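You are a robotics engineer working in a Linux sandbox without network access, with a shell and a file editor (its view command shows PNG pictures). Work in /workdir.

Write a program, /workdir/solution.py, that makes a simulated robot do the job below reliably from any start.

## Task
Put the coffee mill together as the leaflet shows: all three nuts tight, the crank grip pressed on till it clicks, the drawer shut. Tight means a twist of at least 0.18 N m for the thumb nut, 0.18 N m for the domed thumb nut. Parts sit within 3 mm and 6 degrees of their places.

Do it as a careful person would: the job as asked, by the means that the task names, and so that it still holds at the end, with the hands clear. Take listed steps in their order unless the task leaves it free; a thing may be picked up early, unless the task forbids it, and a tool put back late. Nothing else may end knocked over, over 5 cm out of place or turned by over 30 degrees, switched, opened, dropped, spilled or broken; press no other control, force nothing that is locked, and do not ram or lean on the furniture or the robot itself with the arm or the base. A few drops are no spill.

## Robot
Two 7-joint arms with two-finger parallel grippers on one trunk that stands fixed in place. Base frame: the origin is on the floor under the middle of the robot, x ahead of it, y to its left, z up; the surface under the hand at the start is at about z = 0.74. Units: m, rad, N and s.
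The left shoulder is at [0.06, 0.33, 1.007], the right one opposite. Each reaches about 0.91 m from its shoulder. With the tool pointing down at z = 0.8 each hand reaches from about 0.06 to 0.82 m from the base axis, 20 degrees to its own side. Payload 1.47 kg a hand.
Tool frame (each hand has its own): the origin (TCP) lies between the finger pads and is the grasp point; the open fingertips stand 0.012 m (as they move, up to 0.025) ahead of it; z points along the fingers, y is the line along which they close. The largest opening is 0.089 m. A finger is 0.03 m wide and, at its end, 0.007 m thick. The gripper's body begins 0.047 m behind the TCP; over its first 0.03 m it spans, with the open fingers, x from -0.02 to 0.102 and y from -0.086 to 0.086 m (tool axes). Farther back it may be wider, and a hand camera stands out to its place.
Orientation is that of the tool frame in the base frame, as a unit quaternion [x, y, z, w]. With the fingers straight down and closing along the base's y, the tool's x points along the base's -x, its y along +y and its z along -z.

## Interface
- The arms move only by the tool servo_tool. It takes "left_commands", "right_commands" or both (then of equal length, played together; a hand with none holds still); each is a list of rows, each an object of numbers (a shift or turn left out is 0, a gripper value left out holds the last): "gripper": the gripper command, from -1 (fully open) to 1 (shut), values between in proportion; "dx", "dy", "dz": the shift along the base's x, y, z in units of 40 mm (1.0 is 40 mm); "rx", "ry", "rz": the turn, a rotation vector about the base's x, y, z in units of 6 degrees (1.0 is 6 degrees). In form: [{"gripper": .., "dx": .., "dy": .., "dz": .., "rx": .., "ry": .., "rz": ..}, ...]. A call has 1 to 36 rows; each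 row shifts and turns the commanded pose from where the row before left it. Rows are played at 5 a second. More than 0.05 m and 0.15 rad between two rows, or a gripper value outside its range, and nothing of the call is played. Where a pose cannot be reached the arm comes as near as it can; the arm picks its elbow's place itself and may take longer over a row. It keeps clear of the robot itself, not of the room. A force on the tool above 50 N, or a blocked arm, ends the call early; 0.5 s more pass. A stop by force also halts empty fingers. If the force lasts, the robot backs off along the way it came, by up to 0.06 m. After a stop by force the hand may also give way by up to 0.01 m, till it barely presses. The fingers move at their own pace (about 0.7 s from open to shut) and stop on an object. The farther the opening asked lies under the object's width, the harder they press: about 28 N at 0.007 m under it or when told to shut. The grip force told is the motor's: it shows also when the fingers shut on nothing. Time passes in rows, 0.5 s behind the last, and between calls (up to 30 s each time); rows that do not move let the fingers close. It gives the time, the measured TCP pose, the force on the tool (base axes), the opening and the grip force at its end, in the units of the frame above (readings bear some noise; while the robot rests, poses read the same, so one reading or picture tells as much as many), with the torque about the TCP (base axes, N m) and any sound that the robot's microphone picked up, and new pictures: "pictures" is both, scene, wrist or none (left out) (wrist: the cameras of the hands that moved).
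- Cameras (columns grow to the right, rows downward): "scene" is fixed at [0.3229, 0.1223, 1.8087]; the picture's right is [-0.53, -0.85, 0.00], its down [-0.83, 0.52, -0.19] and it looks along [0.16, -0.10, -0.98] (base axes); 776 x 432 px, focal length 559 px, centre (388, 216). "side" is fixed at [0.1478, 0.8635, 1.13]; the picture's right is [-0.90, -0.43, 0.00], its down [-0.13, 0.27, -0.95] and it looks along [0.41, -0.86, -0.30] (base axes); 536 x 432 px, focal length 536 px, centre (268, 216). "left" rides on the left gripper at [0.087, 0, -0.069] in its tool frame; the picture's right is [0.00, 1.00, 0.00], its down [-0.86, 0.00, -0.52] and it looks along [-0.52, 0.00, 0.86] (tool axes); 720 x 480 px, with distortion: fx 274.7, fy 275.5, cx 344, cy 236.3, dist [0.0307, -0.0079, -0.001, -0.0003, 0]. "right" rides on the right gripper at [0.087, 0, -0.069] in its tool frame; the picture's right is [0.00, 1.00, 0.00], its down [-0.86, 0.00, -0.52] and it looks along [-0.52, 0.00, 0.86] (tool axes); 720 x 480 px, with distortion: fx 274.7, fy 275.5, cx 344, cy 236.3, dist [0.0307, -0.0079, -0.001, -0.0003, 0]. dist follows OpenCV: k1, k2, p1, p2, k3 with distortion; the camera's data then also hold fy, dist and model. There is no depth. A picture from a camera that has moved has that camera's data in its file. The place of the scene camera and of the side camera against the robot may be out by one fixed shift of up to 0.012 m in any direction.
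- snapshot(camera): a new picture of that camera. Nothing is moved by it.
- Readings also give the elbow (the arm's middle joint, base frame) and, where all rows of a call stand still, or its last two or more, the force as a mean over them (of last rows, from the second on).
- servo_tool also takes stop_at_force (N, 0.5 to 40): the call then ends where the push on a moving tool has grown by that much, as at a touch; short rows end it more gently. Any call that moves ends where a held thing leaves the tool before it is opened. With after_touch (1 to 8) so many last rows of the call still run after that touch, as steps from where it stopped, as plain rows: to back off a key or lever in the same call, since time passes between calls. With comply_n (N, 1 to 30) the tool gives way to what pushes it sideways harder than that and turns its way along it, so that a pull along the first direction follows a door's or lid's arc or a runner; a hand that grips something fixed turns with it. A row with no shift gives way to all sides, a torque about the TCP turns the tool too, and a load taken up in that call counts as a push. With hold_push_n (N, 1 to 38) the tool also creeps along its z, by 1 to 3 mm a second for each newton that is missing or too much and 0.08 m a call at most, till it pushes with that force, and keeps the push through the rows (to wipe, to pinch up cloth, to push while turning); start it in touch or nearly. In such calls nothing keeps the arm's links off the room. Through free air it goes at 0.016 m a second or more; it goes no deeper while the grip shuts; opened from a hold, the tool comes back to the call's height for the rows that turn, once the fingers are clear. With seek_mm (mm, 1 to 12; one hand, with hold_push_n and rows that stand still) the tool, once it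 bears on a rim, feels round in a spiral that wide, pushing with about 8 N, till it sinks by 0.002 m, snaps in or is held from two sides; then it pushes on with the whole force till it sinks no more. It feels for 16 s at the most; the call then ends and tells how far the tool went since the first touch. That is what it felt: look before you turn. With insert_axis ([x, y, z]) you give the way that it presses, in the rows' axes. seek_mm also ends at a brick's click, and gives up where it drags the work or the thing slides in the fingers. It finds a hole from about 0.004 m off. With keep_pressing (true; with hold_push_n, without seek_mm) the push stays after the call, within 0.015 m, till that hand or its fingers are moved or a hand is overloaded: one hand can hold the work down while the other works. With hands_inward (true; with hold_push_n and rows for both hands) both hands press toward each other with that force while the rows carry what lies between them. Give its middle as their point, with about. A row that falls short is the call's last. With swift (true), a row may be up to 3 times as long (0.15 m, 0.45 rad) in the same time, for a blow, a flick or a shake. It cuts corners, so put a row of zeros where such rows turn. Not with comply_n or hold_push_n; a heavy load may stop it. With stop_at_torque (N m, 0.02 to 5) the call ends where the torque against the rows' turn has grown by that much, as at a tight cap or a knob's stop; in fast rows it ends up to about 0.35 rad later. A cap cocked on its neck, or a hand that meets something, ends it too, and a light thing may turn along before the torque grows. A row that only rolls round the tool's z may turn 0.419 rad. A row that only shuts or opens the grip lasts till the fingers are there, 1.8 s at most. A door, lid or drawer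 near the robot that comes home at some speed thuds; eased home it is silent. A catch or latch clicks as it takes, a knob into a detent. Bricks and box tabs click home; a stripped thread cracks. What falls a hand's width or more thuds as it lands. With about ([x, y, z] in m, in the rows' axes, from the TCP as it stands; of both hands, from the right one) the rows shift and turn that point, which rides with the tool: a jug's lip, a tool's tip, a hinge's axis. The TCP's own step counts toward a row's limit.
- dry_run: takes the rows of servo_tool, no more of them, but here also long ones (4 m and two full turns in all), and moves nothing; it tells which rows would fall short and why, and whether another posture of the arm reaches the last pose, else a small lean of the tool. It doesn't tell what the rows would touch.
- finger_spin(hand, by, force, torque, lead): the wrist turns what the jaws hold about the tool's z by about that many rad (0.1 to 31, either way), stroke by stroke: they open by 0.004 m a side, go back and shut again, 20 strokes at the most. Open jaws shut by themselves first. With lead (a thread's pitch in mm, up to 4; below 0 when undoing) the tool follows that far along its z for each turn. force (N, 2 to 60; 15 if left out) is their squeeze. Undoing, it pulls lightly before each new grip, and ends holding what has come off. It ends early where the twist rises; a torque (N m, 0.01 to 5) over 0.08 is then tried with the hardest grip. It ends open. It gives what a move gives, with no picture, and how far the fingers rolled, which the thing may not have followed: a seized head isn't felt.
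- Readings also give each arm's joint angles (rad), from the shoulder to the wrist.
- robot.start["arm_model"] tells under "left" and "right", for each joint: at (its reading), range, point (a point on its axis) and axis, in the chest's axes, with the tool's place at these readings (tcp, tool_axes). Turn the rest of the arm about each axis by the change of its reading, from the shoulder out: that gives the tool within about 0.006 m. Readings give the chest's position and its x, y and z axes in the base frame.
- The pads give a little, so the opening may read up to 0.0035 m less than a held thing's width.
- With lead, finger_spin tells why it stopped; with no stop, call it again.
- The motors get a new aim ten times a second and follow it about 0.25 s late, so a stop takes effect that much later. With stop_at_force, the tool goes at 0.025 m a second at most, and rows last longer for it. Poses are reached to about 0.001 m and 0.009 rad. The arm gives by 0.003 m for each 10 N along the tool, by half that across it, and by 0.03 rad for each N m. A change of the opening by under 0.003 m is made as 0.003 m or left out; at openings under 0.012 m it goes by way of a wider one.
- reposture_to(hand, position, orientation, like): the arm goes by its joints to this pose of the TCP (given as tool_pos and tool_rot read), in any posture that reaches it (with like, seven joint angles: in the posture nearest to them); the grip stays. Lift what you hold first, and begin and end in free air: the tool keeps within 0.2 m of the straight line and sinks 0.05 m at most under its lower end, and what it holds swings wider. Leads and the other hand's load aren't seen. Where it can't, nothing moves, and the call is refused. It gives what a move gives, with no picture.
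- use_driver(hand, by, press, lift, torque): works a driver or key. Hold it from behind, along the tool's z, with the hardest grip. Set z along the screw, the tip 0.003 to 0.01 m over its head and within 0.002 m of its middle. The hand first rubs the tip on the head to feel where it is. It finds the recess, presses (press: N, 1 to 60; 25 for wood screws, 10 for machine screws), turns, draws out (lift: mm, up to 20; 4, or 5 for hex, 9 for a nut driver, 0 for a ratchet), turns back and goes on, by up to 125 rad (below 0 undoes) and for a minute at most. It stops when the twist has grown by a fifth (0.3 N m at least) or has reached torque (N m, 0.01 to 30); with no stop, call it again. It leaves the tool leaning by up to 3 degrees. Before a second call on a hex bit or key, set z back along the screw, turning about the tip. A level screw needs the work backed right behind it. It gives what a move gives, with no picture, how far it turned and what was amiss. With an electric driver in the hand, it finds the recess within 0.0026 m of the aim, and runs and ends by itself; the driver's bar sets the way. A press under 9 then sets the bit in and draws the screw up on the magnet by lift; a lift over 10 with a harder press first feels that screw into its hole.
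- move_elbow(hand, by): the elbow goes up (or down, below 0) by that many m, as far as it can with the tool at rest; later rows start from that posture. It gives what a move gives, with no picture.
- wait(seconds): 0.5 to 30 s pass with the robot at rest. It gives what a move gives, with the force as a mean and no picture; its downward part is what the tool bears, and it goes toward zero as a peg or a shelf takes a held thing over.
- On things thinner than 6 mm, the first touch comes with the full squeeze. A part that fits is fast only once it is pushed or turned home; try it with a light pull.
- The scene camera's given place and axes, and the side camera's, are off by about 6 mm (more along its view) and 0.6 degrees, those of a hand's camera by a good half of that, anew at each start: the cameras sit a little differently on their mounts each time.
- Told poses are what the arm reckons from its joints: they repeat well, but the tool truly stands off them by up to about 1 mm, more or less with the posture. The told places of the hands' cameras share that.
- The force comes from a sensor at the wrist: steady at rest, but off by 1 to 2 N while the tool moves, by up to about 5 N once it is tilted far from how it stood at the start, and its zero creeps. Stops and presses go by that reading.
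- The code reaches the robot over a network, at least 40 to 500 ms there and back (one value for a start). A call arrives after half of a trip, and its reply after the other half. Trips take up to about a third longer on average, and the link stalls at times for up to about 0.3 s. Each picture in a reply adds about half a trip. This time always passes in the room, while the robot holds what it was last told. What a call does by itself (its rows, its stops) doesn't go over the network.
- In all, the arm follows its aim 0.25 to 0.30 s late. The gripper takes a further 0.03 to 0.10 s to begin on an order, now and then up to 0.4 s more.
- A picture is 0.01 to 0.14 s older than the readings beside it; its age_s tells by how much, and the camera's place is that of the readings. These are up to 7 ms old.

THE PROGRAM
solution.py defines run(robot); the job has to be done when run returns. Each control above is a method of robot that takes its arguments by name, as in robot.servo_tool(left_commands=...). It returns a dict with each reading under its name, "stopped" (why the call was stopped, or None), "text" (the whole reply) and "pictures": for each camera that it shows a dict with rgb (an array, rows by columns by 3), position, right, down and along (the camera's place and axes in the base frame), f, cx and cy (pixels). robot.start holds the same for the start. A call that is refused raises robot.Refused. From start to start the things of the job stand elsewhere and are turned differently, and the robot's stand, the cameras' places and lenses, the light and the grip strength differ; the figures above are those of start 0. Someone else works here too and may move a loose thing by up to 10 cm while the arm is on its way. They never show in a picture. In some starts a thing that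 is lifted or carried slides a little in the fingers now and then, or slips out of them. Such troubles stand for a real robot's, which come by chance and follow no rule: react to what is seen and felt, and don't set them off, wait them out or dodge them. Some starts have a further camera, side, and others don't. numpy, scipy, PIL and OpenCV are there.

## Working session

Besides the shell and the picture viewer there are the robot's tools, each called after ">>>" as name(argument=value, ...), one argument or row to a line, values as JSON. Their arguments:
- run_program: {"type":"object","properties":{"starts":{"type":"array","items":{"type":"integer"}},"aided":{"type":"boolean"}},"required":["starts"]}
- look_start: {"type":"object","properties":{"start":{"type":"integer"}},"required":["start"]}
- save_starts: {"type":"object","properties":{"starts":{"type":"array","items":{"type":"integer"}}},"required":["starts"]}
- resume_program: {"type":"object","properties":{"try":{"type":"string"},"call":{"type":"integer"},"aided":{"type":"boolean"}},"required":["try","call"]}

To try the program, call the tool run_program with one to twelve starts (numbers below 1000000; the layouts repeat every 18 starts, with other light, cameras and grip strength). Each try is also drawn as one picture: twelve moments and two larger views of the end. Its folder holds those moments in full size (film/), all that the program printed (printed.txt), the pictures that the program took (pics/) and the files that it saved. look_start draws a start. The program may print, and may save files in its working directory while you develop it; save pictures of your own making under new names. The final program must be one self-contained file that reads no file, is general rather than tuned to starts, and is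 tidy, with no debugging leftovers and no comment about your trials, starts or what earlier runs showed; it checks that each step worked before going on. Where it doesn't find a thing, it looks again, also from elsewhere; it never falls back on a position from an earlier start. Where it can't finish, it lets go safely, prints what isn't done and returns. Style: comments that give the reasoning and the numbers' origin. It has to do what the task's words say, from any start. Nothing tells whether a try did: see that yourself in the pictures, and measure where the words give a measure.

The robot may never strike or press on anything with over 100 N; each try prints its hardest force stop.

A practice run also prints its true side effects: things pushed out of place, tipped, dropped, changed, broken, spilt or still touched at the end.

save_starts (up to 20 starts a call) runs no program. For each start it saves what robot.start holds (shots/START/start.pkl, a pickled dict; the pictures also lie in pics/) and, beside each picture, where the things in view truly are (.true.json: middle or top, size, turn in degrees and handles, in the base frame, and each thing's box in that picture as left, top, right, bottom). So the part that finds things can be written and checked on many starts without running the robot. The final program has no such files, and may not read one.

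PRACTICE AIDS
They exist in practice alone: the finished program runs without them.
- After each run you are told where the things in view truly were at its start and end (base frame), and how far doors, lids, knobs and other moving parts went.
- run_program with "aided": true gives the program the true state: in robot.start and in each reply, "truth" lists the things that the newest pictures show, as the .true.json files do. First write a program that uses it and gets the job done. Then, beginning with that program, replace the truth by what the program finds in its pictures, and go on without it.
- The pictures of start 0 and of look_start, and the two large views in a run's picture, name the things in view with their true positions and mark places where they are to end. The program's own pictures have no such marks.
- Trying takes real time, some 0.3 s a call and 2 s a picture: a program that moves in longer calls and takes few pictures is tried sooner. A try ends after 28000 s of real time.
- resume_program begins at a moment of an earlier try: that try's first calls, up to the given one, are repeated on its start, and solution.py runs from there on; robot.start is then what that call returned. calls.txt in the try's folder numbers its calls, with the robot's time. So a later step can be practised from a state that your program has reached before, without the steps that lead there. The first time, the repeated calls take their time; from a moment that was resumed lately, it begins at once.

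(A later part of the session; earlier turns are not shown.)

```bash
cd /workdir; cat src/d_find.py
```

```text
# ---------------------------------------------------------------- finding things

def agreement(thing, views, others, blur, offsets):
    """How the thing agrees with the views at each of some shifts of it.

    Gives the summed agreement of the edge directions (-1 to 1 each, 0 by chance), their number,
    and a factor for the colours that goes down to a fifth where they are all wrong.
    """
    def looked_up(view, image, points):
        seen = carry(inverse(view.pose), points).T.astype(np.float32)[:, :, None] \
            + (offsets @ view.pose[:3, :3]).T.astype(np.float32)[:, None]
        depth = seen[2].clip(0.01)
        columns, rows = (seen[k] / depth * float(view.focal[k]) + float(view.centre[k]) for k in (0, 1))
        return cv2.remap(image, columns, rows, cv2.INTER_LINEAR, borderMode=cv2.BORDER_REPLICATE)

    edges, colours, edge_count, colour_count = np.zeros(len(offsets)), np.zeros(len(offsets)), 0, 0
    others = (*others, *thing.parts)
    for view, part in itertools.product(views, thing.parts):
        pixels = round(blur * view.scale(thing.middle)) or 0.7
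        points, normals = visible_edges(view, part, others, max(2.5, 2 * pixels))
        if len(points) < 5:
            continue
        edges += np.einsum("npk,nk->p", looked_up(view, view.field(pixels), points), doubled(normals))
        edge_count += len(points)
        points, materials = visible_skin(view, part, others)
        for material in set(materials):
            colours += looked_up(view, view.likeness(material), points[materials == material]).sum(0)
        colour_count += len(points)
    return edges, edge_count, 0.2 + 0.8 * colours / (colour_count + 1)


def match(thing, views, others):
    """How sure it is that the thing is there: over 0.3 as a rule if it is, under 0.25 if not."""
    edges, count, colour = agreement(thing, views, others, 0, np.zeros((1, 3)))
    # A lying nut's knurl runs across its outline and costs it a third; the 25 keeps lucky points from counting.
    knurl = 1 + 0.4 * math.sin(lean(thing.pose)) ** 2 * (thing.kind in ("nut", "dome"))
    return edges[0] / (count + 25) * colour[0] * knurl


def steadiness(thing, others):
    """1 for a thing that rests, down to a half for one that would float, sink in or topple."""
    points = thing.skin
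    gaps = np.min([points[:, 2] - TABLE] + [other.distance(points) + (other.distance(points) > 5 * MM)
                                           for other in others], 0)
    gap = np.percentile(gaps, 0.3)
    touching = points[gaps < max(gap, 0) + 1.5 * MM, :2] / MM
    overhang = -cv2.pointPolygonTest(cv2.convexHull(touching.astype(np.float32)), tuple(points[:, :2].mean(0) / MM), True)
    return 0.5 + 0.5 / (1 + (gap / (3 * MM)) ** 2 + (max(overhang, 0) / 5) ** 2)


def headings(step):
    return [turn(Z, angle * DEG) for angle in np.arange(0, 360, step)]


def postures(kind):
    """The ways in which a thing may rest: flat, propped on an edge, on its side or upside down."""
    def leaning(angle, step):
        return [around @ turn(Y, angle * DEG) for around in headings(step)]

    if kind == "spindle":       # lying, it rests on its cone and its tip
        return [np.eye(4)] + leaning(93, 6) + leaning(98, 6)
    if kind in ("ring", "washer", "bush"):
        return [np.eye(4)] + leaning(20, 60) + leaning(50, 40) + leaning(90, 20)[:9]
    if kind in ("nut", "dome", "grip"):
        return leaning(0, 360) + leaning(25, 60) + leaning(55, 36) + leaning(90, 22.5) + leaning(130, 45) \
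            + leaning(180, 360)
    if kind == "crank":
        slants = [np.eye(4)] + [turn(axis, side * DEG) for axis in (25 * X, 9 * Y) for side in (-1, 1)]
        return [around @ slant for around in headings(6) for slant in slants]
    if kind == "leaflet":       # it faces the robot
        return [turn(Z, angle * DEG) for angle in range(-130, -49, 4)]
    return headings(6)[:30 if kind in ("hopper", "small board") else 60]


# For each kind a patch that tells it: material, middle and radius (mm). But for the boards and
# the leaflet the patch has a roundish outline from whichever side it is seen.
MARKS = {
    "body": ("walnut", (0, 0, 86), 26), "hopper": ("red", (0, 0, 48), 39), "drawer": ("beech", (0, 10, 36), 46),
    "spindle": ("steel", (0, 0, 13), 15), "crank": ("steel", (0, 0, 14), 11), "ring": ("ceramic", (0, 0, 18), 23),
    "washer": ("black", (0, 0, 5), 19), "grip": ("beech", (0, 0, 20), 15), "dome": ("steel", (0, 0, 12), 12),
    "nut": ("brass", (0, 0, 11), 12.5), "bush": ("white", (0, 0, 7), 9),
    "big board": ("grey", (0, 0, 8), 130), "small board": ("grey", (0, 0, 8), 95),
    "leaflet": ("paper", (0, 170, 70), 130),
}
MAP_CELL = 3 * MM
MAP = grid(np.arange(0.22, 1.05, MAP_CELL), np.arange(-0.65, 0.8, MAP_CELL), [TABLE])[:, :, 0]


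def from_above(view, height, hiding):
    """The pixels of the map's places at a height, and which of them the view shows past the hiding things."""
    hidden = np.zeros(view.outside.shape, np.uint8)
    for thing in hiding:
        cv2.fillConvexPoly(hidden, cv2.convexHull(view.project(thing.skin).astype(np.int32)), 1)
    pixels = view.project(MAP + height * Z)
    return pixels, view.shows(MAP + height * Z) & (sample(hidden, pixels) == 0)


def roundness(view, points, radius):
    """How well the edges round each point run in a ring of that radius."""
    sizes = radius * view.focal[0] / carry(inverse(view.pose), points)[:, 2].clip(0.08, 0.8)
    steps = np.rint(np.log(sizes) / math.log(1.25)).astype(int)
    result = np.zeros(len(points))
    for step in np.unique(steps):
        result[steps == step] = sample(view.rings(1.25 ** step), view.project(points[steps == step]))
    return result


def likely_places(kind, views, known, count, region, floor):
    """The places in a region of the map, at the floor's height, where most views show the kind's patch."""
    material, mark, radius = MARKS[kind]
    hiding = [thing for thing in known if "board" not in thing.kind or "board" in kind]
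    heights = floor - TABLE + mark[2] * MM + np.array([0, 8] if radius < 50 else [0]) * MM      # also on a board
    colour, ring, seen = np.zeros((3, len(heights), *MAP.shape[:2]))
    for view, (k, height) in itertools.product(views, enumerate(heights)):
        pixels, shown = from_above(view, height, hiding)
        colour[k] += sample(view.likeness(material), pixels) * shown
        ring[k, shown] += roundness(view, MAP[shown] + height * Z, radius * MM) if radius < 50 else 1
        seen[k] += shown
    blur = 0.6 * radius * MM / MAP_CELL
    heat = (ndimage.gaussian_filter(region * colour / (seen + 1), (0, blur, blur)) * ring / (seen + 1)).max(0)
    peaks = np.argwhere((heat == ndimage.maximum_filter(heat, int(radius / 2.5) + 3)) & (heat > 0.1 * heat.max()))
    return MAP[tuple(peaks[np.argsort(-heat[tuple(peaks.T)])[:count]].T)] + (floor - TABLE) * Z


def wood_colour(views):
    """The colour of the table: it is what most of the yellower pixels on the map show."""
    points = MAP[::2, ::2].reshape(-1, 3)
    colours = np.vstack([sample(view.light, view.project(points[view.shows(points)])) for view in views]) + 1e-3
    yellow = np.log(colours[:, 1] / colours[:, 2])
    return np.median(colours[yellow > np.percentile(yellow, (10, 90)).mean()], 0)


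def table_maps(views):
    """Which places of the map show bare wood, and which lie on the table at all."""
    wood, seen = np.zeros((2, *MAP.shape[:2]))
    for view in views:
        pixels, shown = from_above(view, 0, [])
        wood += sample(view.likeness("wood"), pixels) * shown
        seen += shown
    bare = ndimage.binary_opening(ndimage.median_filter(wood / (seen + 0.3), 5) > 0.35, iterations=4)
    patches, _ = ndimage.label(bare)
    large = bare & (np.bincount(patches.ravel())[patches] > 1000)
    if not large.any():
        raise Trouble("the table doesn't show")
    top = cv2.fillConvexPoly(np.zeros(bare.shape, np.uint8), cv2.convexHull(np.argwhere(large.T).astype(np.int32)), 1)
    return bare, top > 0


def overlaps(thing, others):
    """Whether the thing would reach into another one, by more than a fit may be off."""
    inner = carry(thing.pose, thing.shape.skin[:500] - 2 * MM * thing.shape.skin_out[:500])
    return any((other.distance(inner) < -1 * MM).mean() > 0.06 for other in others)


def twins(thing):
    """The thing's pose, and the one that is most easily taken for it."""
    if thing.kind in ("spindle", "nut", "dome", "grip"):
        return [thing.pose, thing.pose @ thing.shape.flip]
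    return [thing.pose, thing.pose @ shift(THROW * MM, 0, 0) @ turn(Z, 180 * DEG)][:2 if thing.kind == "crank" else 1]


def footing(thing):
    """The place under the thing's patch, low enough that the thing is still tried at its own height."""
    mark = carry(thing.pose, np.array(MARKS[thing.kind][1]) * MM)
    return np.r_[mark[:2], max(TABLE, thing.skin[:, 2].min() - 8 * MM)]


def shifts(reach, step, levels=(0,)):
    span = np.arange(-reach, reach + 1, step)
    return grid(span, span, levels).reshape(-1, 3) * MM


def rested(thing):
    """The thing's pose without the small errors that resting on the table or on a board rules out."""
    pose, slant = thing.pose, np.cross(thing.pose[:3, 2], Z) * np.sign(thing.pose[2, 2])
    if norm(slant) * thing.shape.radius < 1.5 * MM and abs(pose[2, 2]) > 0.5:
        pose = shift(thing.middle) @ turn(slant) @ shift(-thing.middle) @ pose
    lift = min(TABLE + np.array([0, BOARD * MM]) - thing.at(pose).skin[:, 2].min(), key=abs)
    return raised(pose, lift * (abs(lift) < 3 * MM))


def best_shift(thing, views, known, blur, offsets):
    """The thing at the one of the shifts that agrees best with the views, after its score."""
    edges, count, colour = agreement(thing, views, known, blur, offsets)
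    scores = (edges - 0.04 * count) * colour
    return scores.max(), thing.at(shift(offsets[scores.argmax()]) @ thing.pose)


def best_first(pairs):
    return sorted(pairs, key=lambda pair: -pair[0])


def search(thing, place, views, known, tries=4, hunches=()):
    """How well the thing matches in its best pose near a place that it may rest on, and the thing there."""
    _, mark, radius = MARKS[thing.kind]
    # reach and step of the shifts (mm), heights that it may rest on, blur to bridge the steps
    reach, step, levels, blur = (150, 10, [0], 6) if radius > 50 else (28, 4, [0, 8], 2.2) if radius > 25 \
        else (9, 3, [0, 4, 8, 15], 1.3)
    offsets = shifts(reach, step, levels)
    shown = [view.shows(place + mark[2] * MM * Z + offsets).mean() for view in views]
    ranks = np.argsort([-share / norm(view.pose[:3, 3] - place) for share, view in zip(shown, views)])
    views = [views[k] for k in ranks[:8 if radius > 50 else 5] if shown[k] > 0.1]
    if not views:
        return 0, thing
    known = [other for other in known if norm(other.middle - place) < other.shape.radius + 0.15 + reach * MM]
    guesses = []
    for posture in postures(thing.kind):
        centre, lowest = carry(posture, np.array(mark) * MM), carry(posture, thing.shape.skin)[:, 2].min()
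        pose = shift(place - (centre[0], centre[1], lowest)) @ posture
        guesses.append(best_shift(thing.at(pose), views[:6 if radius > 50 else 4], known, blur, offsets))
    fitted = []
    for level in [guess for _, guess in best_first(guesses)[:tries]] + [thing.at(pose) for pose in hunches]:
        fitted.append((fit([level], views, known, (2 * blur, blur, 0.7), doubt((step, step, 1), (0.3, 0.3, 15))), level))
        if radius < 50 and thing.kind != "body":
            free = thing.at(level.pose)
            fitted.append((0.93 * fit([free], views, known, (1.5, 0.7), doubt(5, 15)), free))
    fitted = best_first((max(evidence, 1) * steadiness(guess, known), guess) for evidence, guess in fitted
                        if not overlaps(guess, known))
    return (match(fitted[0][1], views, known), fitted[0][1]) if fitted else (0, thing)


SURE, LIKELY, FAINT = 0.42, 0.27, 0.14      # matches: no need to go on, enough from close by, worth a closer look


def seek(thing, views, known, region, floor=TABLE):
    """The thing at its likeliest places in a region of the map, each after its match, best first."""
    found = [(0, thing)]
    for place in likely_places(thing.kind, views, known, 12 if MARKS[thing.kind][2] < 25 else 3, region, floor):
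        found.append(search(thing, place, views, known))
        if found[-1][0] > SURE:
            break
    return best_first(found)


LEVEL = doubt((5, 5, 0.2), (0.05, 0.05, 4))     # what is known beforehand of a thing that stands on the table


def trace(thing, views, known):
    """Like search, for a thing that stands level and has at most been pushed by 0.12 m and turned a little."""
    guesses = [best_shift(thing.at(thing.pose @ turn(Z, angle * DEG)), views, known, 4, shifts(120, 6))
               for angle in range(-40, 41, 5)]
    fitted = best_first((fit([guess], views, known, (6, 3, 1), LEVEL), guess) for _, guess in best_first(guesses)[:4])
    return match(fitted[0][1], views, known), fitted[0][1]


def openness(body, views, known):
    """How much the body's front looks like the drawer's slot: it has edges, and is darker than the wall beside it."""
    edges, count, _ = agreement(body, views, known, 0, np.zeros((1, 3)))
    slot, wall = (carry(body.pose, grid(xs, [-62.5], range(16, 50, 3)).reshape(-1, 3) * MM)
                  for xs in (range(-38, 39, 4), (-58, -54, -50, 50, 54, 58)))
    front = max(views, key=lambda view: -unit(carry(inverse(body.pose), view.pose[:3, 3]))[1])
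    slot, wall = (np.median(sample(front.light, front.project(points)).sum(-1)) + 1e-3 for points in (slot, wall))
    return math.log(wall / slot) + 0.04 * (edges[0] - 0.15 * count)


def fit_held(part, taken, last, view):
    """How a held part sits in the fingers, from a picture of their own camera: its match, and the grasp.

    One picture tells little about distance, so the grasp as it was taken counts most, then the
    one seen last, then those into which the part may have slid since.
    """
    views, pads = [view.from_tool()], (finger_reach(view.width) - 6 * MM) * Z
    # The pads centre the part and square it up; it can only slide between them, and swing about their line.
    lever = np.eye(6)
    lever[:3, 3:] = np.cross(pads - inverse(last)[:3, 3], np.eye(3))
    prior = lever.T @ doubt((1, 0.7, 1), (1, 2.5, 2.5)) @ lever
    down = unit(-view.told[2, :3] @ inverse(CAMERA)[:3, :3] * (1, 0, 1))
    pad = pads + grid(range(-12, 13, 3), [view.width / 2 / MM], range(-15, 6, 2)).reshape(-1, 3) * MM
    slides, slid = np.arange(-4, 42)[:, None] * MM * down, []
    for angle in (0, 8, -8, 16, -16, 25, -25, 35, -35):
        swung = shift(pads) @ turn(Y, angle * DEG) @ shift(-pads)
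        guess, offsets = part.at(swung @ inverse(taken)), np.vstack([slides, slides @ swung[:3, :3].T])
        gaps = guess.distance(pad - offsets[:, None]).min(1)
        slid.append(best_shift(guess, views, (), 1, offsets[gaps < gaps.min() + 1.5 * MM]))     # still on the pad
    starts = [(1, inverse(taken)), (0.85, inverse(last)), (0.8, slid[0][1].pose)] \
        + [(0.4, guess.pose) for _, guess in best_first(slid[1:])[:2]]
    fitted = []
    for weight, start in starts:
        guess = part.at(start)
        evidence = max(fit([guess], views, (), (2.5, 1.2, 0.7), prior), 1)
        moved = norm(guess.skin - part.at(start).skin).mean()
        fitted.append((weight * evidence / (1 + (moved / (3 * MM)) ** 2), guess))
    best = best_first(fitted)[0][1]
    return match(best, views, ()), inverse(best.pose)
```

```bash
cd /workdir; cat src/g_bench.py src/h_handle.py
```

```text
# ---------------------------------------------------------------- looking and moving over the table

OPEN = 0.089
# The first look round, for the left hand: the place aimed at, the tool's turn from facing away from the
# shoulder, and its tilt. The right hand's is its mirror image about y = 0.12, the middle of the work.
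SURVEY = [(0.66, 0.44, 28, -5), (0.52, 0.40, 95, 10), (0.68, 0.34, 170, 28), (0.44, 0.26, 200, 18),
          (0.56, 0.22, 275, 5), (0.70, 0.24, 332, -22)]
# In the order of the search: a thing that is found hides its place from those that may be taken for it.
FIXTURES = ("leaflet", "big board", "small board")
PARTS = ("hopper", "drawer", "ring", "washer", "nut", "nut", "crank", "spindle", "grip", "dome", "bush")


def aimed(target, around, tilt, distance):
    """The tool pose that shows the target 6 degrees above the picture's middle, clear of the fingers."""
    tool = pointing(around, tilt)
    return shift(target) @ tool @ shift(-carry(CAMERA @ turn(X, 6 * DEG), distance * Z))


def within(place, radius):
    return norm(MAP[..., :2] - place[:2]) < radius


class Bench:
    """The robot at the table: what it knows of the things there, and how it gets about among them."""

    def __init__(self, robot):
        self.left, self.right = self.arms = [Arm(robot, name) for name in HANDS]
        self.shapes = make_shapes()
        self.mill, self.things, self.views = None, [], []
        self.bare = self.top = self.near = None     # maps: bare wood, the table's top, and what of that is in reach
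        self.reserved = None        # the pose where the mill is built
        self.setbacks, self.chance = 0, np.random.default_rng(0)

    def whim(self, shape):
        """Noise for costs, so that what has gone wrong is not done again in just the same way."""
        return self.chance.uniform(0, 2 * self.setbacks, shape)

    def others(self, *these):
        return [part for thing in self.things if thing not in these for part in thing.parts if part not in these]

    def relief(self, *without):
        return Relief(carry(part.pose, part.shape.surface) + part.shape.cell / 2 * Z
                      for part in self.others(*without, self.left.part, self.right.part))

    def route(self, arm, start, goal, relief, load=None):
        """Up, across and down to above the goal, as low as keeps 20 mm from all that is known.

        The load is a held part's surface in the tool frame. An empty hand crosses 70 mm above the
        table at least, which clears any part that has been moved into its way.
        """
        across = np.array([start, *arm.path(start, goal, 40 * MM if load is None else 25 * MM, unwind=True)])
        points = hand_points(OPEN, 0) if load is None else np.vstack([hand_points(0.05, 0), load])
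        gaps = np.minimum(relief.gap(placed(across, points), relief.WIDE), forearm_gap(arm, across, relief) + 15 * MM)
        lowest = across[:, 2, 3] + 20 * MM - gaps
        end = raised(goal, max(lowest[-1] - goal[2, 3], 0))
        height = max(lowest.max(), TABLE + 0.095 if load is None else 0)
        across[:, 2, 3] = np.linspace(max(start[2, 3], height), max(goal[2, 3], height), len(across))
        return arm.path(start, across[0], 25 * MM), list(across[1:]), arm.path(across[-1], end, 25 * MM)

    def travel(self, arm, goal, width=None, alone=True):
        """Takes the tool to the goal, or as near above it as is safe without feeling the way."""
        if alone:
            self.park(self.right if arm is self.left else self.left)
        load = arm.part and carry(inverse(arm.grasp), arm.part.shape.skin)
        rise, across, sink = self.route(arm, arm.tool, goal, self.relief(), load)
        # The arm cuts corners, so it comes to rest after the rise.
        if rise[-1][2, 3] > arm.tool[2, 3] + MM:
            arm.play(rise)
        arm.play(across + [across[-1]] + sink, width)

    def park(self, arm):
        if norm(arm.tool[:3, 3] - arm.home[:3, 3]) > 0.02:
            self.travel(arm, arm.home, None if arm.part else OPEN, alone=False)
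            if not arm.part:
                arm.unwind()

    def overview(self):
        """Takes pictures of the whole work from all round; a later round aims at slightly other places."""
        scatter, self.views = 0.04 if self.views else 0, []
        for arm, (x, y, around, tilt) in itertools.product(self.arms, SURVEY):
            if not arm.part:
                target = np.array([x, 0.12 + arm.side * (y - 0.12) + self.chance.uniform(-scatter, scatter), TABLE])
                around = math.atan2(*(target - arm.shoulder)[1::-1]) + arm.side * around * DEG
                # From 0.33 m up the hand passes over all but the leaflet, which is further back.
                self.travel(arm, aimed(target, around, tilt * DEG, 0.33 / math.cos((25 - tilt) * DEG)), OPEN)
                self.views.append(arm.look())

    def look_round(self, thing, count=3, sides=(), without=None):
        """Close pictures of a thing from different sides, or from the given ones, by the hand that does it best."""
        target, relief = thing.middle, self.relief()
        ways = grid(np.arange(0, 360, 15), (-28, -14, 0, 14), (1, 1.2, 1.45, 1.8)).reshape(-1, 3)
        tools = np.array([aimed(target, around * DEG, tilt * DEG, far * (0.15 + thing.shape.radius))
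                          for around, tilt, far in ways])
        rays = target + ((tools @ CAMERA)[:, None, :3, 3] - target) * np.linspace(0.08, 0.8, 30)[:, None]
        hidden = self.relief(thing, without).gap(rays, 1) < 0
        blocked = relief.gap(placed(tools, hand_points(OPEN, 0)[::3]), relief.WIDE) < 20 * MM
        offers = []
        for arm in self.arms:
            # A slanting view tells more of how a thing lies.
            costs = strain(arm, tools) + 4 * ways[:, 2] + ways[:, 1] / 20 + 8 * hidden + self.whim(len(ways))
            costs[blocked | (forearm_gap(arm, tools, relief) < 10 * MM) | bool(arm.part)] = np.inf
            chosen, total = [], 0 if norm(arm.tool[:3, 3] - arm.home[:3, 3]) > 0.02 else 1
            for side in sides or [None] * count:
                # The camera stands opposite the tool's heading.
                wish = 0 if side is None else (wrap(ways[:, 0] + 180 - side / DEG, 360) / 15) ** 2 + ways[:, 1] / 4
                chosen.append((costs + wish).argmin())
                total += (costs + wish).min()
                costs = costs + 8 * np.exp(-(wrap(ways[:, 0] - ways[chosen[-1], 0], 360) / 60) ** 2)
            offers.append((total, arm, tools[chosen]))
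        total, arm, tools = min(offers, key=lambda offer: offer[0])
        if total == np.inf:
            raise Trouble(f"no hand can get a look at the {thing.kind}")
        views, spin = [], Posture(arm.shoulder, arm.tool).spin
        for tool in tools[np.argsort(Posture(arm.shoulder, tools).spin * -np.sign(spin))]:
            self.travel(arm, tool, OPEN)
            views.append(arm.look())
        return views

    def survey(self):
        """Finds everything on the table. The mill's body also shows how each camera sits on its hand."""
        eyes = [arm.eye for arm in self.arms]
        self.overview()
        for eye in eyes:
            eye.wood = wood_colour([view for view in self.views if view.eye is eye])
        self.bare, self.top = table_maps(self.views)
        # Things beyond the arms' reach can't be parts of the job.
        self.near = self.top & (within(self.left.shoulder, 0.84) | within(self.right.shoulder, 0.84))
        _, body = seek(Thing("body", self.shapes["body"], np.eye(4)), self.views, [], self.near)[0]
        body.move(levelled(body.pose))
        fit([body], self.views, (), (6, 3, 1.5, 1), LEVEL, eyes)
        if match(body, self.views, ()) < LIKELY:
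            raise Trouble("the mill's body doesn't show")
        self.mill, self.things = body, [body]
        # From afar the domed nut and the bush look alike, so the one is made sure of before the other is sought.
        for kinds in (PARTS[:1] + FIXTURES + PARTS[1:-1], PARTS[-1:]):
            doubtful = []
            for kind in kinds:
                region = self.near if kind in PARTS else self.top
                score, thing = seek(Thing(kind, self.shapes[kind], body.pose), self.views, self.others(), region)[0]
                thing.move(levelled(thing.pose) if kind in FIXTURES else rested(thing))
                if kind in PARTS or score > FAINT:
                    self.things.append(thing)
                if kind in PARTS and (score < 0.35 or kind == "dome"):
                    doubtful.append(thing)
            for thing in doubtful:
                self.locate(thing)

    def locate(self, thing):
        """Makes sure from close by how a loose part lies.

        If it isn't there, the search goes on round that place, then in the pictures of the whole
        table, then in new ones.
        """
        leads, looks, tried, wide_searches = [(1, thing.at(thing.pose))], [(0, thing)], [], 0
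        while len(tried) < 12 and (leads or wide_searches < 3):
            if leads:
                thing.move(leads.pop(0)[1].pose)
                tried.append(thing.middle)
                try:
                    views = self.look_round(thing)
                except Trouble:     # a place that no hand can look at is of no use
                    continue
                looks.append(search(thing, footing(thing), views, self.others(thing), 80, twins(thing)))
                leads += [] if looks[-1][0] > LIKELY else seek(thing, views, self.others(thing),
                                                               self.near & within(thing.middle, 0.15))
            else:
                if wide_searches:
                    self.overview()
                wide_searches += 1
                leads = seek(thing, self.views, self.others(thing), self.near)
            # A place gets a second look only if the match there is good.
            leads = best_first((score, lead) for score, lead in leads if score > FAINT and sum(
                norm(lead.middle - place) < 15 * MM for place in tried) < 1 + (score > LIKELY))[:3]
            # In glare or deep shade a weaker match will do, once new pictures have shown nothing better.
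            score, found = best_first(looks)[0]
            if score > (LIKELY if leads or wide_searches < 2 else (LIKELY + FAINT) / 2):
                return thing.move(rested(found))
        raise Trouble(f"the {thing.kind} can't be found")

    def locate_mill(self, views):
        """Fits the mill to the views; if it has been pushed away, finds it again."""
        mill = self.mill
        for attempt in range(3):
            guess, others = mill.at(levelled(mill.pose)), self.others(mill)
            fit([guess], views, others, (3, 1.5, 0.8), LEVEL)
            score = match(guess, views, others)
            if score < LIKELY:
                score, guess = trace(mill, views, others)
            if score > FAINT:
                mill.move(guess.pose)
            if score > LIKELY:
                return views
            if attempt:
                self.overview()
            views = self.views if attempt else self.look_round(mill)
        raise Trouble("the mill can't be found")

    def orient_mill(self):
        """Finds on which of two sides the body has its slot; from above it looks the same both ways round."""
        body = self.mill
        views = self.locate_mill(self.look_round(body, sides=[heading(body.pose) + side * DEG for side in (90, -90)]))
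        body.move(max((body.pose, body.pose @ turn(Z, 180 * DEG)),
                      key=lambda pose: openness(body.at(pose), views, self.others(body))))


# ---------------------------------------------------------------- taking parts up and setting them down

EASY, HARD = 10, 25     # costs of a way to move a part: not worth a detour, and worth clearing a neighbour for


def resting_poses(part, spot):
    """How a part may be set down on a level spot: standing, or on its side to be taken anew."""
    lying = [around @ turn(Y, (101 if part.kind == "spindle" else 90) * DEG) for around in headings(45)]
    standing = [np.eye(4)] if part.shape.turned else headings(45)
    for posture in standing + (lying if part.kind in ("spindle", "nut", "dome", "grip", "bush") else []):
        middle, lowest = carry(posture, part.shape.middle), carry(posture, part.shape.skin)[:, 2].min()
        yield shift(spot - (middle[0], middle[1], lowest)) @ posture


class Handler(Bench):
    """Moves parts about. It takes whichever hand and grasp suit both ends of the way."""

    def loose(self, kind=None):
        return [thing for thing in self.things if thing.kind in PARTS and kind in (None, thing.kind)]

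    def spots(self, part):
        """A few level places with room round them, on the table or a board, handy for both arms."""
        heights, radius = self.relief(part).heights(MAP), part.shape.radius
        size = 2 * int((radius + 6 * MM) / MAP_CELL) + 1
        highest = ndimage.maximum_filter(np.where(self.bare | (heights > TABLE + MM), heights, np.inf), size)
        room, rim = (ndimage.distance_transform_edt(mask) * MAP_CELL - radius
                     for mask in (heights < TABLE + 11 * MM, self.top))
        costs = (0.05 / room.clip(MM)) ** 2 + (0.05 / rim.clip(MM)) ** 4 \
            + (0.15 / norm(MAP - self.mill.middle)) ** 4 + ((MAP[..., 0] - 0.5) / 0.15) ** 4 \
            + sum((norm(MAP[..., :2] - arm.shoulder[:2]) / 0.63) ** 8 for arm in self.arms)
        costs[(highest - ndimage.minimum_filter(heights, size) > 1.5 * MM) | (highest > TABLE + 11 * MM)] = np.inf
        costs[within(self.reserved[:3, 3], 0.115 + radius)] = np.inf
        for _ in range(3):
            if costs.min() < np.inf:
                spot = np.r_[MAP[cheapest(costs)][:2], highest[cheapest(costs)]]
                yield costs.min(), spot
                costs[within(spot, 0.08)] = np.inf

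    def choose(self, part, grasps, here, there):
        """The cheapest arm and grasp for taking the part from here to there that the robot can really follow."""
        costs = here.costs + there.costs + grasps.costs + self.whim(here.costs.shape)
        relief = self.relief(part)
        for _ in range(12):
            choice = cheapest(costs)
            if costs[choice] == np.inf:
                break
            arm, frame = self.arms[choice[0]], grasps.frames[choice[1]]
            first, second = here.way(choice)[0] @ frame, there.way(choice)[0] @ frame
            self.park(self.arms[1 - choice[0]])
            poses = sum(self.route(arm, arm.tool, first, relief), []) + [first] * 3 \
                + sum(self.route(arm, first, second, relief, carry(inverse(frame), part.shape.skin)), []) + [second]
            if arm.reaches(poses):
                return choice
            costs[choice[0], norm(grasps.frames[:, :3, 2] - frame[:3, 2]) < 0.01] += 5
            costs[choice] = np.inf
        raise Trouble(f"no hand can move the {part.kind}")

    def pick(self, part, grasps, here, choice):
        """Takes the part up, after a last look that it is still there. Gives the arm that holds it."""
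        arm, frame = self.arms[choice[0]], grasps.frames[choice[1]]
        pose, opening = here.way(choice)
        part.move(pose)
        self.travel(arm, pose @ frame, opening)
        view, guess = arm.look(), part.at(pose)
        fit([guess], [view], self.others(part), (2.5, 1.2), doubt((1.5, 1.5, 0.5), (0.3, 0.3, 1)))
        if match(guess, [view], self.others(part)) < FAINT:
            raise Trouble(f"the {part.kind} is no longer where it was")
        goal = guess.pose @ frame
        if arm.lower(goal) > 4 * MM:
            raise Trouble(f"something is in the way of the fingers at the {part.kind}")
        arm.settle(raised(goal, max(arm.tool[2, 3] - goal[2, 3], 0)))
        arm.grip(0)
        if not arm.holds(part.kind):
            raise Trouble(f"the fingers missed the {part.kind}")
        # Across the pads the part is now centred; along them it stays where it was.
        arm.taken, arm.source = frame @ shift(carry(inverse(goal), arm.tool[:3, 3]) * (1, 0, 1)), guess.pose
        arm.hold(part, arm.taken)
        arm.rise(16 * MM)
        if not arm.holds(part.kind):
            raise Trouble(f"the {part.kind} has slipped out")
        return arm

    def put(self, arm, pose, opening):
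        """Sets the held part down, by touch."""
        part = arm.part
        self.travel(arm, pose @ arm.grasp)
        arm.check_hold()
        # A small part may well rest on something else; it is looked at again before it is taken.
        if arm.lower(pose @ arm.grasp, 15 * MM, 3 * MM) > (4 if part is self.mill else 20) * MM:
            raise Trouble(f"something is in the way of the {part.kind}")
        arm.let_go(opening)
        part.move(pose)
        arm.rise(30 * MM)

    def stopover(self, part, grasps, here, there=None):
        """The best place to set the part down on its way from here to there: the cost, and the holds for it."""
        offers, relief = [(np.inf, None)], self.relief(part)
        for cost, spot in self.spots(part):
            for pose in resting_poses(part, spot):
                stop = Holds(self.arms, grasps, alike(part, pose), relief)
                onward = (stop.costs + there.costs + grasps.costs).min() if there else 0
                # A part that is upside down takes two stops, the first on its side.
                if lean(pose) < lean(part.pose) - 45 * DEG:
                    onward = min(onward, 3 * HARD)
                offers.append((cost + (here.costs + stop.costs + grasps.costs).min() + onward + 3 * lean(pose), stop))
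        return min(offers, key=lambda offer: offer[0])

    def carry_over(self, part, grasps, here, there):
        if there is None:
            raise Trouble(f"there is no place to set the {part.kind} down")
        choice = self.choose(part, grasps, here, there)
        self.put(self.pick(part, grasps, here, choice), *there.way(choice))

    def clear_away(self, part):
        self.locate(part)
        grasps = Grasps(part)
        here = Holds(self.arms, grasps, alike(part, part.pose), self.relief(part))
        self.carry_over(part, grasps, here, self.stopover(part, grasps, here)[1])

    def obstacle(self, part, grasps, here):
        """A neighbour that lies on the part or leaves the fingers no room, if there is one."""
        near = [other for other in self.loose() if other is not part
                and norm(other.middle - part.middle) < part.shape.radius + other.shape.radius + 0.05]
        lifted = part.skin + np.array([4, 8, 16, 30])[:, None, None] * MM * Z
        for other in near:
            if other.middle[2] > part.skin[:, 2].min() + 5 * MM and (other.distance(lifted) < -1.5 * MM).sum() > 20:
                return other
        if here.costs.min() > HARD:
            for other in sorted(near, key=lambda other: norm(other.middle - part.middle)):
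                if Holds(self.arms, grasps, here.poses, self.relief(part, other)).costs.min() < HARD / 2:
                    return other
        return None

    def free(self, part):
        """Finds the part and moves aside what hinders it. Gives its grasps and the holds where it lies."""
        grasps = Grasps(part)
        for _ in range(4):
            self.locate(part)
            here = Holds(self.arms, grasps, alike(part, part.pose), self.relief(part))
            other = self.obstacle(part, grasps, here)
            if not other:
                return grasps, here
            self.clear_away(other)
        raise Trouble(f"the {part.kind} can't be got at")

    def fetch(self, part, goal, spare=0.0):
        """Gets the part into a hand that can have it at the goal, by way of the table if need be.

        Gives that arm, the one of the goal's like poses that it is to go to, and the opening for letting go.
        """
        for arm in self.arms:
            if arm.part is part and self.setbacks % 2:      # every other try keeps the hold that it has
                arm.check_hold()
                there = Holds([arm], Grasps(part, arm.grasp), alike(part, goal), self.relief(), spare)
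                if there.costs.min() < HARD:
                    return arm, *there.way((0, 0))
        self.empty_hands()
        for _ in range(5):
            grasps, here = self.free(part)
            there = Holds(self.arms, grasps, alike(part, goal), self.relief(part), spare)
            direct = (here.costs + there.costs + grasps.costs).min()
            detour, stop = self.stopover(part, grasps, here, there) if direct > EASY else (np.inf, None)
            if direct < detour:
                choice = self.choose(part, grasps, here, there)
                return self.pick(part, grasps, here, choice), *there.way(choice)
            self.carry_over(part, grasps, here, stop)
        raise Trouble(f"no hand can bring the {part.kind} to its place")

    def put_aside(self, arm):
        """Sets down what the arm holds, where it came from or on a free spot, as goes best with its grasp."""
        arm.check_hold()
        part, grasps, relief = arm.part, Grasps(arm.part, arm.grasp), self.relief()
        places = [(EASY, arm.source)] + [(cost, pose) for cost, spot in self.spots(part)
                                         for pose in resting_poses(part, spot)]
        stops = [Holds([arm], grasps, alike(part, pose), relief) for _, pose in places]
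        costs = self.whim(len(stops)) + [cost + stop.costs.min() + 3 * lean(pose)
                                         for (cost, pose), stop in zip(places, stops)]
        if costs.min() == np.inf:
            raise Trouble(f"there is no place to set the {part.kind} down")
        self.put(arm, *stops[costs.argmin()].way((0, 0)))

    def empty_hands(self):
        for arm in self.arms:
            if arm.part:
                self.put_aside(arm)

    def back_off(self):
        """Gets both hands clear. A part that is still held stays in its hand."""
        for arm in self.arms:
            if arm.part and not arm.holds(arm.part.kind):
                part, arm.part = arm.part, None
                part.move(raised(part.pose, TABLE - part.skin[:, 2].min()))     # it has fallen
            if not arm.part:
                arm.grip(min(arm.width + 10 * MM, OPEN))
            self.park(arm)

    def persist(self, step, *arguments):
        """Does a step. After a trouble it backs off, finds the mill again and starts the step anew."""
        for attempt in range(6):
            self.setbacks = attempt
            try:
                if attempt:
                    self.back_off()
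                if attempt and self.mill and self.mill not in (self.left.part, self.right.part):
                    self.locate_mill(self.look_round(self.mill))
                return step(*arguments)
            except Trouble as trouble:
                print(f"Trouble: {trouble}")
        raise Trouble("it went wrong six times")

    def finish(self):
        self.back_off()
        self.empty_hands()
        self.back_off()
```

```bash
cd /workdir; cat src/e_arm.py src/f_plan.py
```

```text
# ---------------------------------------------------------------- the arms

class Trouble(Exception):
    """A step didn't go as it should; the message says how."""


DOWN = turn(Y, 180 * DEG)                   # the tool straight down, its camera towards the robot
SHOULDER = np.array([0.06, 0.33, 1.007])    # the left one
# From robot.start["arm_model"]: the two long links, the angle between the forearm's link and its
# axis, and where the wrist's centre lies from the TCP.
UPPER_ARM, FOREARM, KINK, WRIST_BACK, WRIST_ASIDE = 0.2977, 0.3512, 12.75 * DEG, 0.247, 0.076
ROW_UNITS = np.repeat([40 * MM, 6 * DEG], 3)


def pointing(around, tilt=0.0):
    """The tool turned about the vertical, with its camera's side raised by the tilt."""
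    return turn(Z, around) @ turn(Y, tilt) @ DOWN


def swing(tool):
    """The tool's lean from straight down, as a rotation vector."""
    axis = np.cross(-Z, tool[:3, 2])
    return unit(axis) * math.atan2(norm(axis), -tool[2, 2])


def yaw(tools):
    """The tool's turn about the vertical, leaving its swing aside."""
    return np.arctan2(-tools[..., 1, 0] - tools[..., 0, 1], tools[..., 1, 1] - tools[..., 0, 0])


class Posture:
    """How an arm stands for each of some tool poses.

    The robot picks the elbow's place itself. It lies between straight up and, with swivel, in
    one plane with the shoulder and the tool's axis, where joint 5 needn't turn.
    """

    def __init__(self, shoulder, tools, swivel=False):
        def facing(axis, way):
            return unit(axis * np.sign(dot(axis, way))[..., None] + 0.1 * way)

        x, _, z, tcp = np.moveaxis(tools[..., :3, :], -1, 0)
        self.hinge = unit(np.cross(Z, tcp - WRIST_BACK * z - shoulder))
        for _ in range(4):      # the wrist's place and its hinge depend on each other
            aside = unit(np.cross(z, self.hinge))
            self.wrist = tcp - WRIST_BACK * z - WRIST_ASIDE * aside
            span, line = norm(self.wrist - shoulder), unit(self.wrist - shoulder)
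            elbow = facing(swivel * np.cross(line, z), unit(np.cross(Z, line)))
            dip = KINK + np.arccos(((span ** 2 + FOREARM ** 2 - UPPER_ARM ** 2) / (2 * span * FOREARM)).clip(-1, 1))
            self.forearm = line * np.cos(dip)[..., None] + np.cross(elbow, line) * np.sin(dip)[..., None]
            self.hinge = facing(np.cross(self.forearm, z), elbow)
        self.slack = UPPER_ARM + FOREARM - span
        self.bearing = np.arctan2(*(tcp - shoulder)[..., 1::-1].T).T
        self.spin = wrap(yaw(tools) - self.bearing + 180 * DEG)     # 0 with the camera on the far side
        self.roll = np.arccos(dot(self.hinge, elbow).clip(-1, 1))                                    # joint 5
        self.bend = np.arctan2(dot(np.cross(self.forearm, z), self.hinge), dot(self.forearm, z))     # joint 6
        self.twist = np.arctan2(dot(np.cross(aside, x), z), dot(aside, x))                           # joint 7


class Arm:
    """One arm with its gripper and its camera, and what it read last."""

    def __init__(self, robot, name):
        self.robot, self.name, self.side = robot, name, 1 if name == "left" else -1
        self.shoulder = SHOULDER * (1, self.side, 1)
        self.home = shift(0.34, 0.44 * self.side, 1.04) @ pointing(110 * DEG * self.side)
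        self.eye, self.bias, self.heard = Eye(), np.zeros(3), ""
        self.part = self.grasp = None       # what it holds, and the tool's pose in that part's frame
        self.taken = self.source = None     # that grasp as it was at first, and where the part lay
        self.read(robot.start)

    def ask(self, control, **arguments):
        try:
            return getattr(self.robot, control)(**arguments)
        except self.robot.Refused as refusal:
            raise Trouble(f"{control} was refused: {refusal}") from refusal

    def read(self, reply):
        place, quaternion, self.force, self.torque, self.joints, self.width = (
            np.array(reply[f"{self.name}_{key}"])[()]
            for key in ("tool_pos", "tool_rot", "wrist_force", "ft_torque", "joint angles", "gripper_width"))
        self.tool = shift(place + self.bias) @ turn(Rotation.from_quat(quaternion).as_rotvec())
        self.heard += str(reply.get("heard") or "")
        if self.part:
            self.hold(self.part, self.grasp)

    def hold(self, part, grasp):
        self.part, self.grasp = part, grasp
        part.move(self.tool @ inverse(grasp))

    def look(self):
        view = View(self.ask("snapshot", camera=self.name)["pictures"][self.name], self.eye, self.width)
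        # The told TCP strays from the told camera by about a millimetre; things are placed by the camera.
        stray = (view.told @ inverse(CAMERA))[:3, 3] - self.tool[:3, 3]
        self.bias, self.tool = self.bias + stray, shift(stray) @ self.tool
        return view

    def check_hold(self):
        """Looks how the part sits in the fingers by now, and gives that picture."""
        view = self.look()
        if not self.holds(self.part.kind):
            raise Trouble(f"the {self.part.kind} has slipped out")
        self.hold(self.part, fit_held(self.part, self.taken, self.grasp, view)[1])
        return view

    def rows(self, steps, widths=None):
        """The rows for some steps of the tool, with one opening of the fingers for all or with one for each."""
        rows = [dict(zip(("dx", "dy", "dz", "rx", "ry", "rz"), (step / ROW_UNITS).tolist())) for step in steps]
        if widths is not None:
            for row, width in zip(rows, np.broadcast_to(widths, len(rows)).tolist()):
                row["gripper"] = max(1 - width / 0.0445, -1)
        return rows

    def steps(self, poses):
        return [difference(b, a) for a, b in zip([self.tool, *poses], poses)]

    def reaches(self, poses):
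        """Whether the robot itself finds that the tool can go through the poses."""
        rows = self.rows(self.steps(poses[::-(len(poses) // 36 + 1)][::-1]))
        return not any("short" in key for key in self.ask("dry_run", **{f"{self.name}_commands": rows}))

    def send(self, steps, width=None, **options):
        """Shifts and turns the tool by the steps, one a row. True if a stop that was asked for ended it."""
        rows = self.rows(steps, width)
        for first in range(0, len(rows), 36):
            reply = self.ask("servo_tool", **{f"{self.name}_commands": rows[first:first + 36]}, **options)
            self.read(reply)
            if reply["stopped"] and "asked" not in reply["stopped"] and "seek_mm" not in options:
                raise Trouble(reply["stopped"])
            if any("out of reach" in key for key in reply):
                raise Trouble(f"the {self.name} arm can't reach there")
            if reply["stopped"]:
                return True
        return False

    def play(self, poses, width=None, **options):
        return self.send(self.steps(poses), width, **options)

    def path(self, start, goal, step, unwind=False):
        """Poses on the straight way, a row apart.

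        Joint 7 ends 5 degrees short of a half turn to either side; with unwind the tool turns
        the way round that keeps off that gap.
        """
        way, sway, spin = goal[:3, 3] - start[:3, 3], swing(goal) - swing(start), wrap(yaw(goal) - yaw(start))
        if unwind:
            first, last = Posture(self.shoulder, start), Posture(self.shoulder, goal)
            spin = last.bearing - first.bearing + last.spin - first.spin
        count = int(max(norm(way) / step, (abs(spin) + norm(sway)) / 0.14)) + 1
        return [shift(start[:3, 3] + share * way) @ turn(swing(start) + share * sway) @ pointing(yaw(start) + share * spin)
                for share in np.arange(1, count + 1) / count]

    def move(self, goal, width=None, step=25 * MM, **options):
        return self.play(self.path(self.tool, goal, step), width, **options)

    def rise(self, height):
        self.move(raised(self.tool, height), step=min(height / 4, 15 * MM))

    def feel(self, goal, force=4, step=4 * MM):
        """Moves slowly till it touches something: the reading is off by up to 2 N on the way."""
        return self.move(goal, step=step, stop_at_force=force)

    def settle(self, goal):
        """The joints move in steps of about a millimetre at the tool, so this takes a few goes."""
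        for _ in range(4):
            if norm(difference(goal, self.tool) * (1, 1, 0.3, 0.08, 0.08, 0.08)) < 0.6 * MM:
                return
            self.move(goal, step=10 * MM)

    def lower(self, goal, beyond=0.0, step=5 * MM):
        """Centres the tool over the goal and feels down to it, or a bit beyond. Gives the height that is left."""
        self.settle(raised(goal, max(self.tool[2, 3] - goal[2, 3], 0)))
        self.feel(raised(goal, -beyond), step=step)
        return self.tool[2, 3] - goal[2, 3]

    def unwind(self):
        """Brings elbow and wrist back to the posture that the plans reckon with."""
        if max(abs(self.joints[2]), abs(self.joints[4])) > 0.3:
            # Joints 2, 4 and 6 as they stand at home with the elbow straight up.
            like = [-0.37, -0.62, 0, 2.38, 0, 1.38, -1.6]
            self.read(self.ask("reposture_to", hand=self.name, position=self.home[:3, 3].tolist(), like=like,
                               orientation=Rotation.from_matrix(self.home[:3, :3]).as_quat().tolist()))

    def grip(self, width):
        self.send([np.zeros(6)], width)

    def let_go(self, width):
        self.part = None
        self.grip(width)

    def holds(self, kind):
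        """Whether the fingers stand at the part's width; the pads give by up to 3.5 mm."""
        width = HOLDS[kind][0] * MM
        return max(width - 4 * MM, 1.5 * MM) < self.width < width + 3 * MM


# ---------------------------------------------------------------- planning
# Every part is taken and placed from straight above, so a map of heights tells what the hand would hit.

class Relief:
    """The heights of the things on the table, each widened by several margins."""

    CELL, CORNER, SIZE = 1.5 * MM, np.array([0.05, -0.75]), np.array([740, 1070])
    MARGINS = np.array([1.5, 3, 4.5, 6, 9, 21, 60]) * MM
    NEAR, WIDE, ARM = 4, 5, 6       # the margins for hovering, for travelling and for the forearm

    def __init__(self, clouds):
        heights = np.full(self.SIZE, TABLE, np.float32)
        for points in clouds:
            np.maximum.at(heights, self.index(points), points[:, 2].astype(np.float32))
        self.layers = np.dstack([
            cv2.dilate(heights, cv2.getStructuringElement(cv2.MORPH_ELLIPSE if size < 20 else cv2.MORPH_RECT, (size, size)))
            for size in 2 * np.rint(self.MARGINS / self.CELL).astype(int) + 1])

    def index(self, points):
        cells = ((points[..., :2] - self.CORNER) / self.CELL + 0.5).astype(int).clip(0, self.SIZE - 1)
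        return cells[..., 0], cells[..., 1]

    def heights(self, points, layer=0):
        return self.layers[(*self.index(points), layer)]

    def gap(self, points, layer):
        """How far the lowest of each set of points is above a layer."""
        return (points[..., 2] - self.heights(points, layer)).min(-1)

    def clearance(self, points):
        """How far each set of points keeps from everything; heights are known twice as well as places."""
        gaps = (points[..., 2:] - self.layers[self.index(points)]).min(-2)
        return np.minimum(self.MARGINS, 2 * gaps).max(-1)


def spread_over(corners, pitch):
    """Points on the faces of a block with those eight corners."""
    block = np.reshape(corners, (2, 2, 2, 3))
    counts = [int(norm(np.diff(block, axis=axis)).max() / pitch) + 2 for axis in range(3)]
    shares = grid(*(np.linspace(0, 1, count) for count in counts)).reshape(-1, 3)
    shares = shares[((shares == 0) | (shares == 1)).any(1)]
    return np.einsum("ni,nj,nk,ijkc->nc", *(np.c_[1 - share, share] for share in shares.T), block)


@functools.cache
def hand_points(opening, width):
    """The hand's surface in the tool frame, at an opening, with the tips as far ahead as at the width."""
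    ahead = (finger_reach(width) - finger_reach(opening)) * Z
    pieces = finger_corners(opening)
    tips = [spread_over(piece[:8] + ahead, 5 * MM) for piece in pieces[:2]]
    links = [spread_over(corners, 8 * MM) for piece in pieces for corners in (piece[:8], piece[4:])]
    palm, bracket, camera = (spread_over(grid(*spans), 9 * MM) for spans in (
        ((-0.02, 0.032), (-0.055, 0.055), (-0.047, -0.08)), ((0.04, 0.058), (-0.024, 0.024), (-0.06, -0.07)),
        ((0.066, 0.106), (-0.024, 0.024), (-0.056, -0.11))))
    angles, backs = grid(np.arange(0, 360, 15) * DEG, np.arange(0.08, 0.19, 0.015)).reshape(-1, 2).T
    flange = np.c_[0.046 * np.cos(angles), 0.046 * np.sin(angles), -backs]
    points = np.vstack([*tips, *links, palm, bracket, camera, flange])
    return points[np.argsort(-points[:, 2])].astype(np.float32)


def placed(poses, points):
    """The points carried by each of many poses."""
    return points @ np.swapaxes(poses[..., :3, :3], -1, -2) + poses[..., None, :3, 3]


def forearm_gap(arm, tools, relief):
    """How far the wrist and the forearm stay above the things.

    They are 0.055 m in radius, and the forearm's last part bulges 0.06 m along the wrist's hinge.
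    """
    spine = [tools[..., :3, 3] - 0.22 * tools[..., :3, 2]]
    for swivel in (False, True):
        stand = Posture(arm.shoulder, tools, swivel)
        spine += [stand.wrist - back * stand.forearm + bulge * stand.hinge
                  for back, bulge in ((0, 0), (0.06, 0), (0.12, 0), (0.18, 0), (0.24, 0), (0, 0.06), (0.07, 0.06))]
    return relief.gap(np.stack(spine, -2), relief.ARM) - 0.055


def strain(arm, tools, spare=0.0):
    """How awkward each tool pose is for the arm: about 1 if easy, endless if out of its range."""
    stand = Posture(arm.shoulder, tools)
    slack = np.minimum(stand.slack, Posture(arm.shoulder, raised(tools, 0.08)).slack)
    twist, tilt = np.maximum(np.abs(stand.twist), np.abs(stand.spin)) + spare, np.arccos(-tools[..., 2, 2].clip(-1, 1))
    cost = (0.02 / slack.clip(1e-4)) ** 2 + (twist / (150 * DEG)) ** 8 + (tilt / (40 * DEG)) ** 2 \
        + (stand.roll / (60 * DEG)) ** 2
    # Bent by over 120 degrees the camera comes near the forearm; joint 6 ends at -95 degrees.
    able = (slack > 0.008) & (twist < 162 * DEG) & (tilt < 85 * DEG) & (np.abs(stand.bend - 20 * DEG) < 100 * DEG)
    return np.where(able, cost, np.inf)


def crowding(clearance):
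    """The cost of a tight spot. Places are good to about a millimetre."""
    return np.where(clearance > 2 * MM, (6 * MM / clearance.clip(MM)) ** 2, np.inf)


def hand_clearance(arm, tools, relief, opening, width):
    """The clearance of the hand at each tool pose. The tips come first, as they rule most poses out."""
    points = hand_points(opening, width)
    clearance = np.where(forearm_gap(arm, tools, relief) > 5 * MM, relief.clearance(placed(tools, points[:60])), 0)
    hopeful = np.flatnonzero(clearance > 2 * MM)
    for some in np.array_split(hopeful, len(hopeful) // 100 + 1):
        clearance[some] = relief.clearance(placed(tools[some].astype(np.float32), points))
    return clearance


# Where the pads take each kind: its width there and places of (x, y, z, headings of the closing line).
# The body is held between its bore and a side, the drawer by a wall; lengths in mm.
ROUND = range(0, 360, 30)
HOLDS = {
    "spindle": (9.2, [(0, 0, 75, [0]), (0, 0, 55, [0])]), "ring": (49.6, [(0, 0, 17, [0])]),
    "nut": (25, [(0, 0, 10, [0]), (0, 0, 7, [0])]), "washer": (38, [(0, 0, 4.5, [0]), (0, 0, 6, [0])]),
    "bush": (17.6, [(0, 0, 6, [0])]), "dome": (24.8, [(0, 0, 10, [0])]), "grip": (30, [(0, 0, 21, [0])]),
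    "hopper": (21.6, [(0, 0, 43, [0, 180])]), "crank": (21.6, [(0, 0, 11, ROUND)]),
    "body": (47, [place for off in (-44.7, 44.7) for place in ((off, 0, 82, [90, 270]), (0, off, 82, [0, 180]))]),
    "drawer": (3.2, [(side * 42, y, 31, [90, 270]) for side in (-1, 1) for y in (-25, 10)] + [(0, 63.8, 31, [0, 180])]),
}
PLAY = (3.5 * MM, 7 * MM)       # how far each finger may stand off the part before and after it is held


class Grasps:
    """Ways to hold a part: tool poses in its frame, their costs, and how far the open hand keeps from it."""

    def __init__(self, part, only=None):
        width, places = HOLDS[part.kind]
        self.width = width * MM
        self.openings = np.array([round(max(self.width + 2 * play, 0.013), 4) for play in PLAY])
        # The part lies so far in from the fingertips and so far off the pads' middle.
        ways = [(x, y, z, around, tilt, depth, off) for x, y, z, arounds in places for around in arounds
                for tilt in (range(-165, 181, 15) if part.shape.turned else range(-45, 46, 15))
                for depth in (2.5, 4.5, 7, 10, 14) for off in ((0,) if tilt % 180 == 0 else (-8, 0, 8))]
        self.frames = np.array([shift(x * MM, y * MM, z * MM) @ pointing(around * DEG, tilt * DEG)
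                                @ shift(off * MM, 0, depth * MM - finger_reach(self.width))
                                for x, y, z, around, tilt, depth, off in ways] if only is None else [only])
        _, _, height, _, tilt, depth, off = np.array(ways).T
        self.costs = (np.minimum(np.abs(tilt), 90) / 45) ** 2 + (4 / depth) ** 2 + (off / 10) ** 2 \
            + 2 * (height != height[0])         # the first place is the best
        self.own = np.array([part.shape.distance(placed(self.frames, hand_points(opening, self.width))).min(-1)
                             for opening in self.openings])
        if only is not None:
            self.costs, self.own = np.zeros(1), self.own.clip(3 * MM)


def alike(part, pose):
    """The poses that the part can't be told from; a round part starts with its y level."""
    if part.shape.turned:
        pose = pose @ turn(Z, math.atan2(pose[2, 1], pose[2, 0]))
        poses = [pose @ around for around in headings(15)]
        return poses + [pose @ part.shape.flip for pose in poses if part.kind in ("bush", "washer")]
    return [pose, pose @ turn(Z, 180 * DEG)] if part.kind == "hopper" else [pose]


class Holds:
    """For each arm and each grasp, the best way to have a part at one of some poses, and its cost."""

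    def __init__(self, arms, grasps, poses, relief, spare=0.0):
        self.poses, self.openings = poses, grasps.openings
        tools = np.array(poses) @ grasps.frames[:, None]
        self.table = np.full((len(arms), *tools.shape[:2], len(PLAY)), np.inf)
        # A closing line that is far from level would put one finger under the part.
        sound = (np.abs(tools[..., 2, 1]) < 0.45) & (tools[..., 2, 2] < 0) & (grasps.own.max(0) > 2 * MM)[:, None]
        for arm, costs in zip(arms, self.table):
            strains = np.full(sound.shape, np.inf)
            strains[sound] = strain(arm, tools[sound], spare)
            chosen = np.nonzero(strains < np.inf)
            for k, opening in enumerate(grasps.openings):
                clearance = hand_clearance(arm, tools[chosen], relief, opening, grasps.width)
                costs[(*chosen, k)] = strains[chosen] + crowding(clearance) + 0.3 * crowding(grasps.own[k, chosen[0]])
        self.costs = self.table.min((2, 3))

    def way(self, choice):
        """The part's pose and the hand's opening for a choice of (arm, grasp)."""
        pose, opening = cheapest(self.table[choice])
        return self.poses[pose], self.openings[opening]


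def cheapest(costs):
    return np.unravel_index(costs.argmin(), costs.shape)
```

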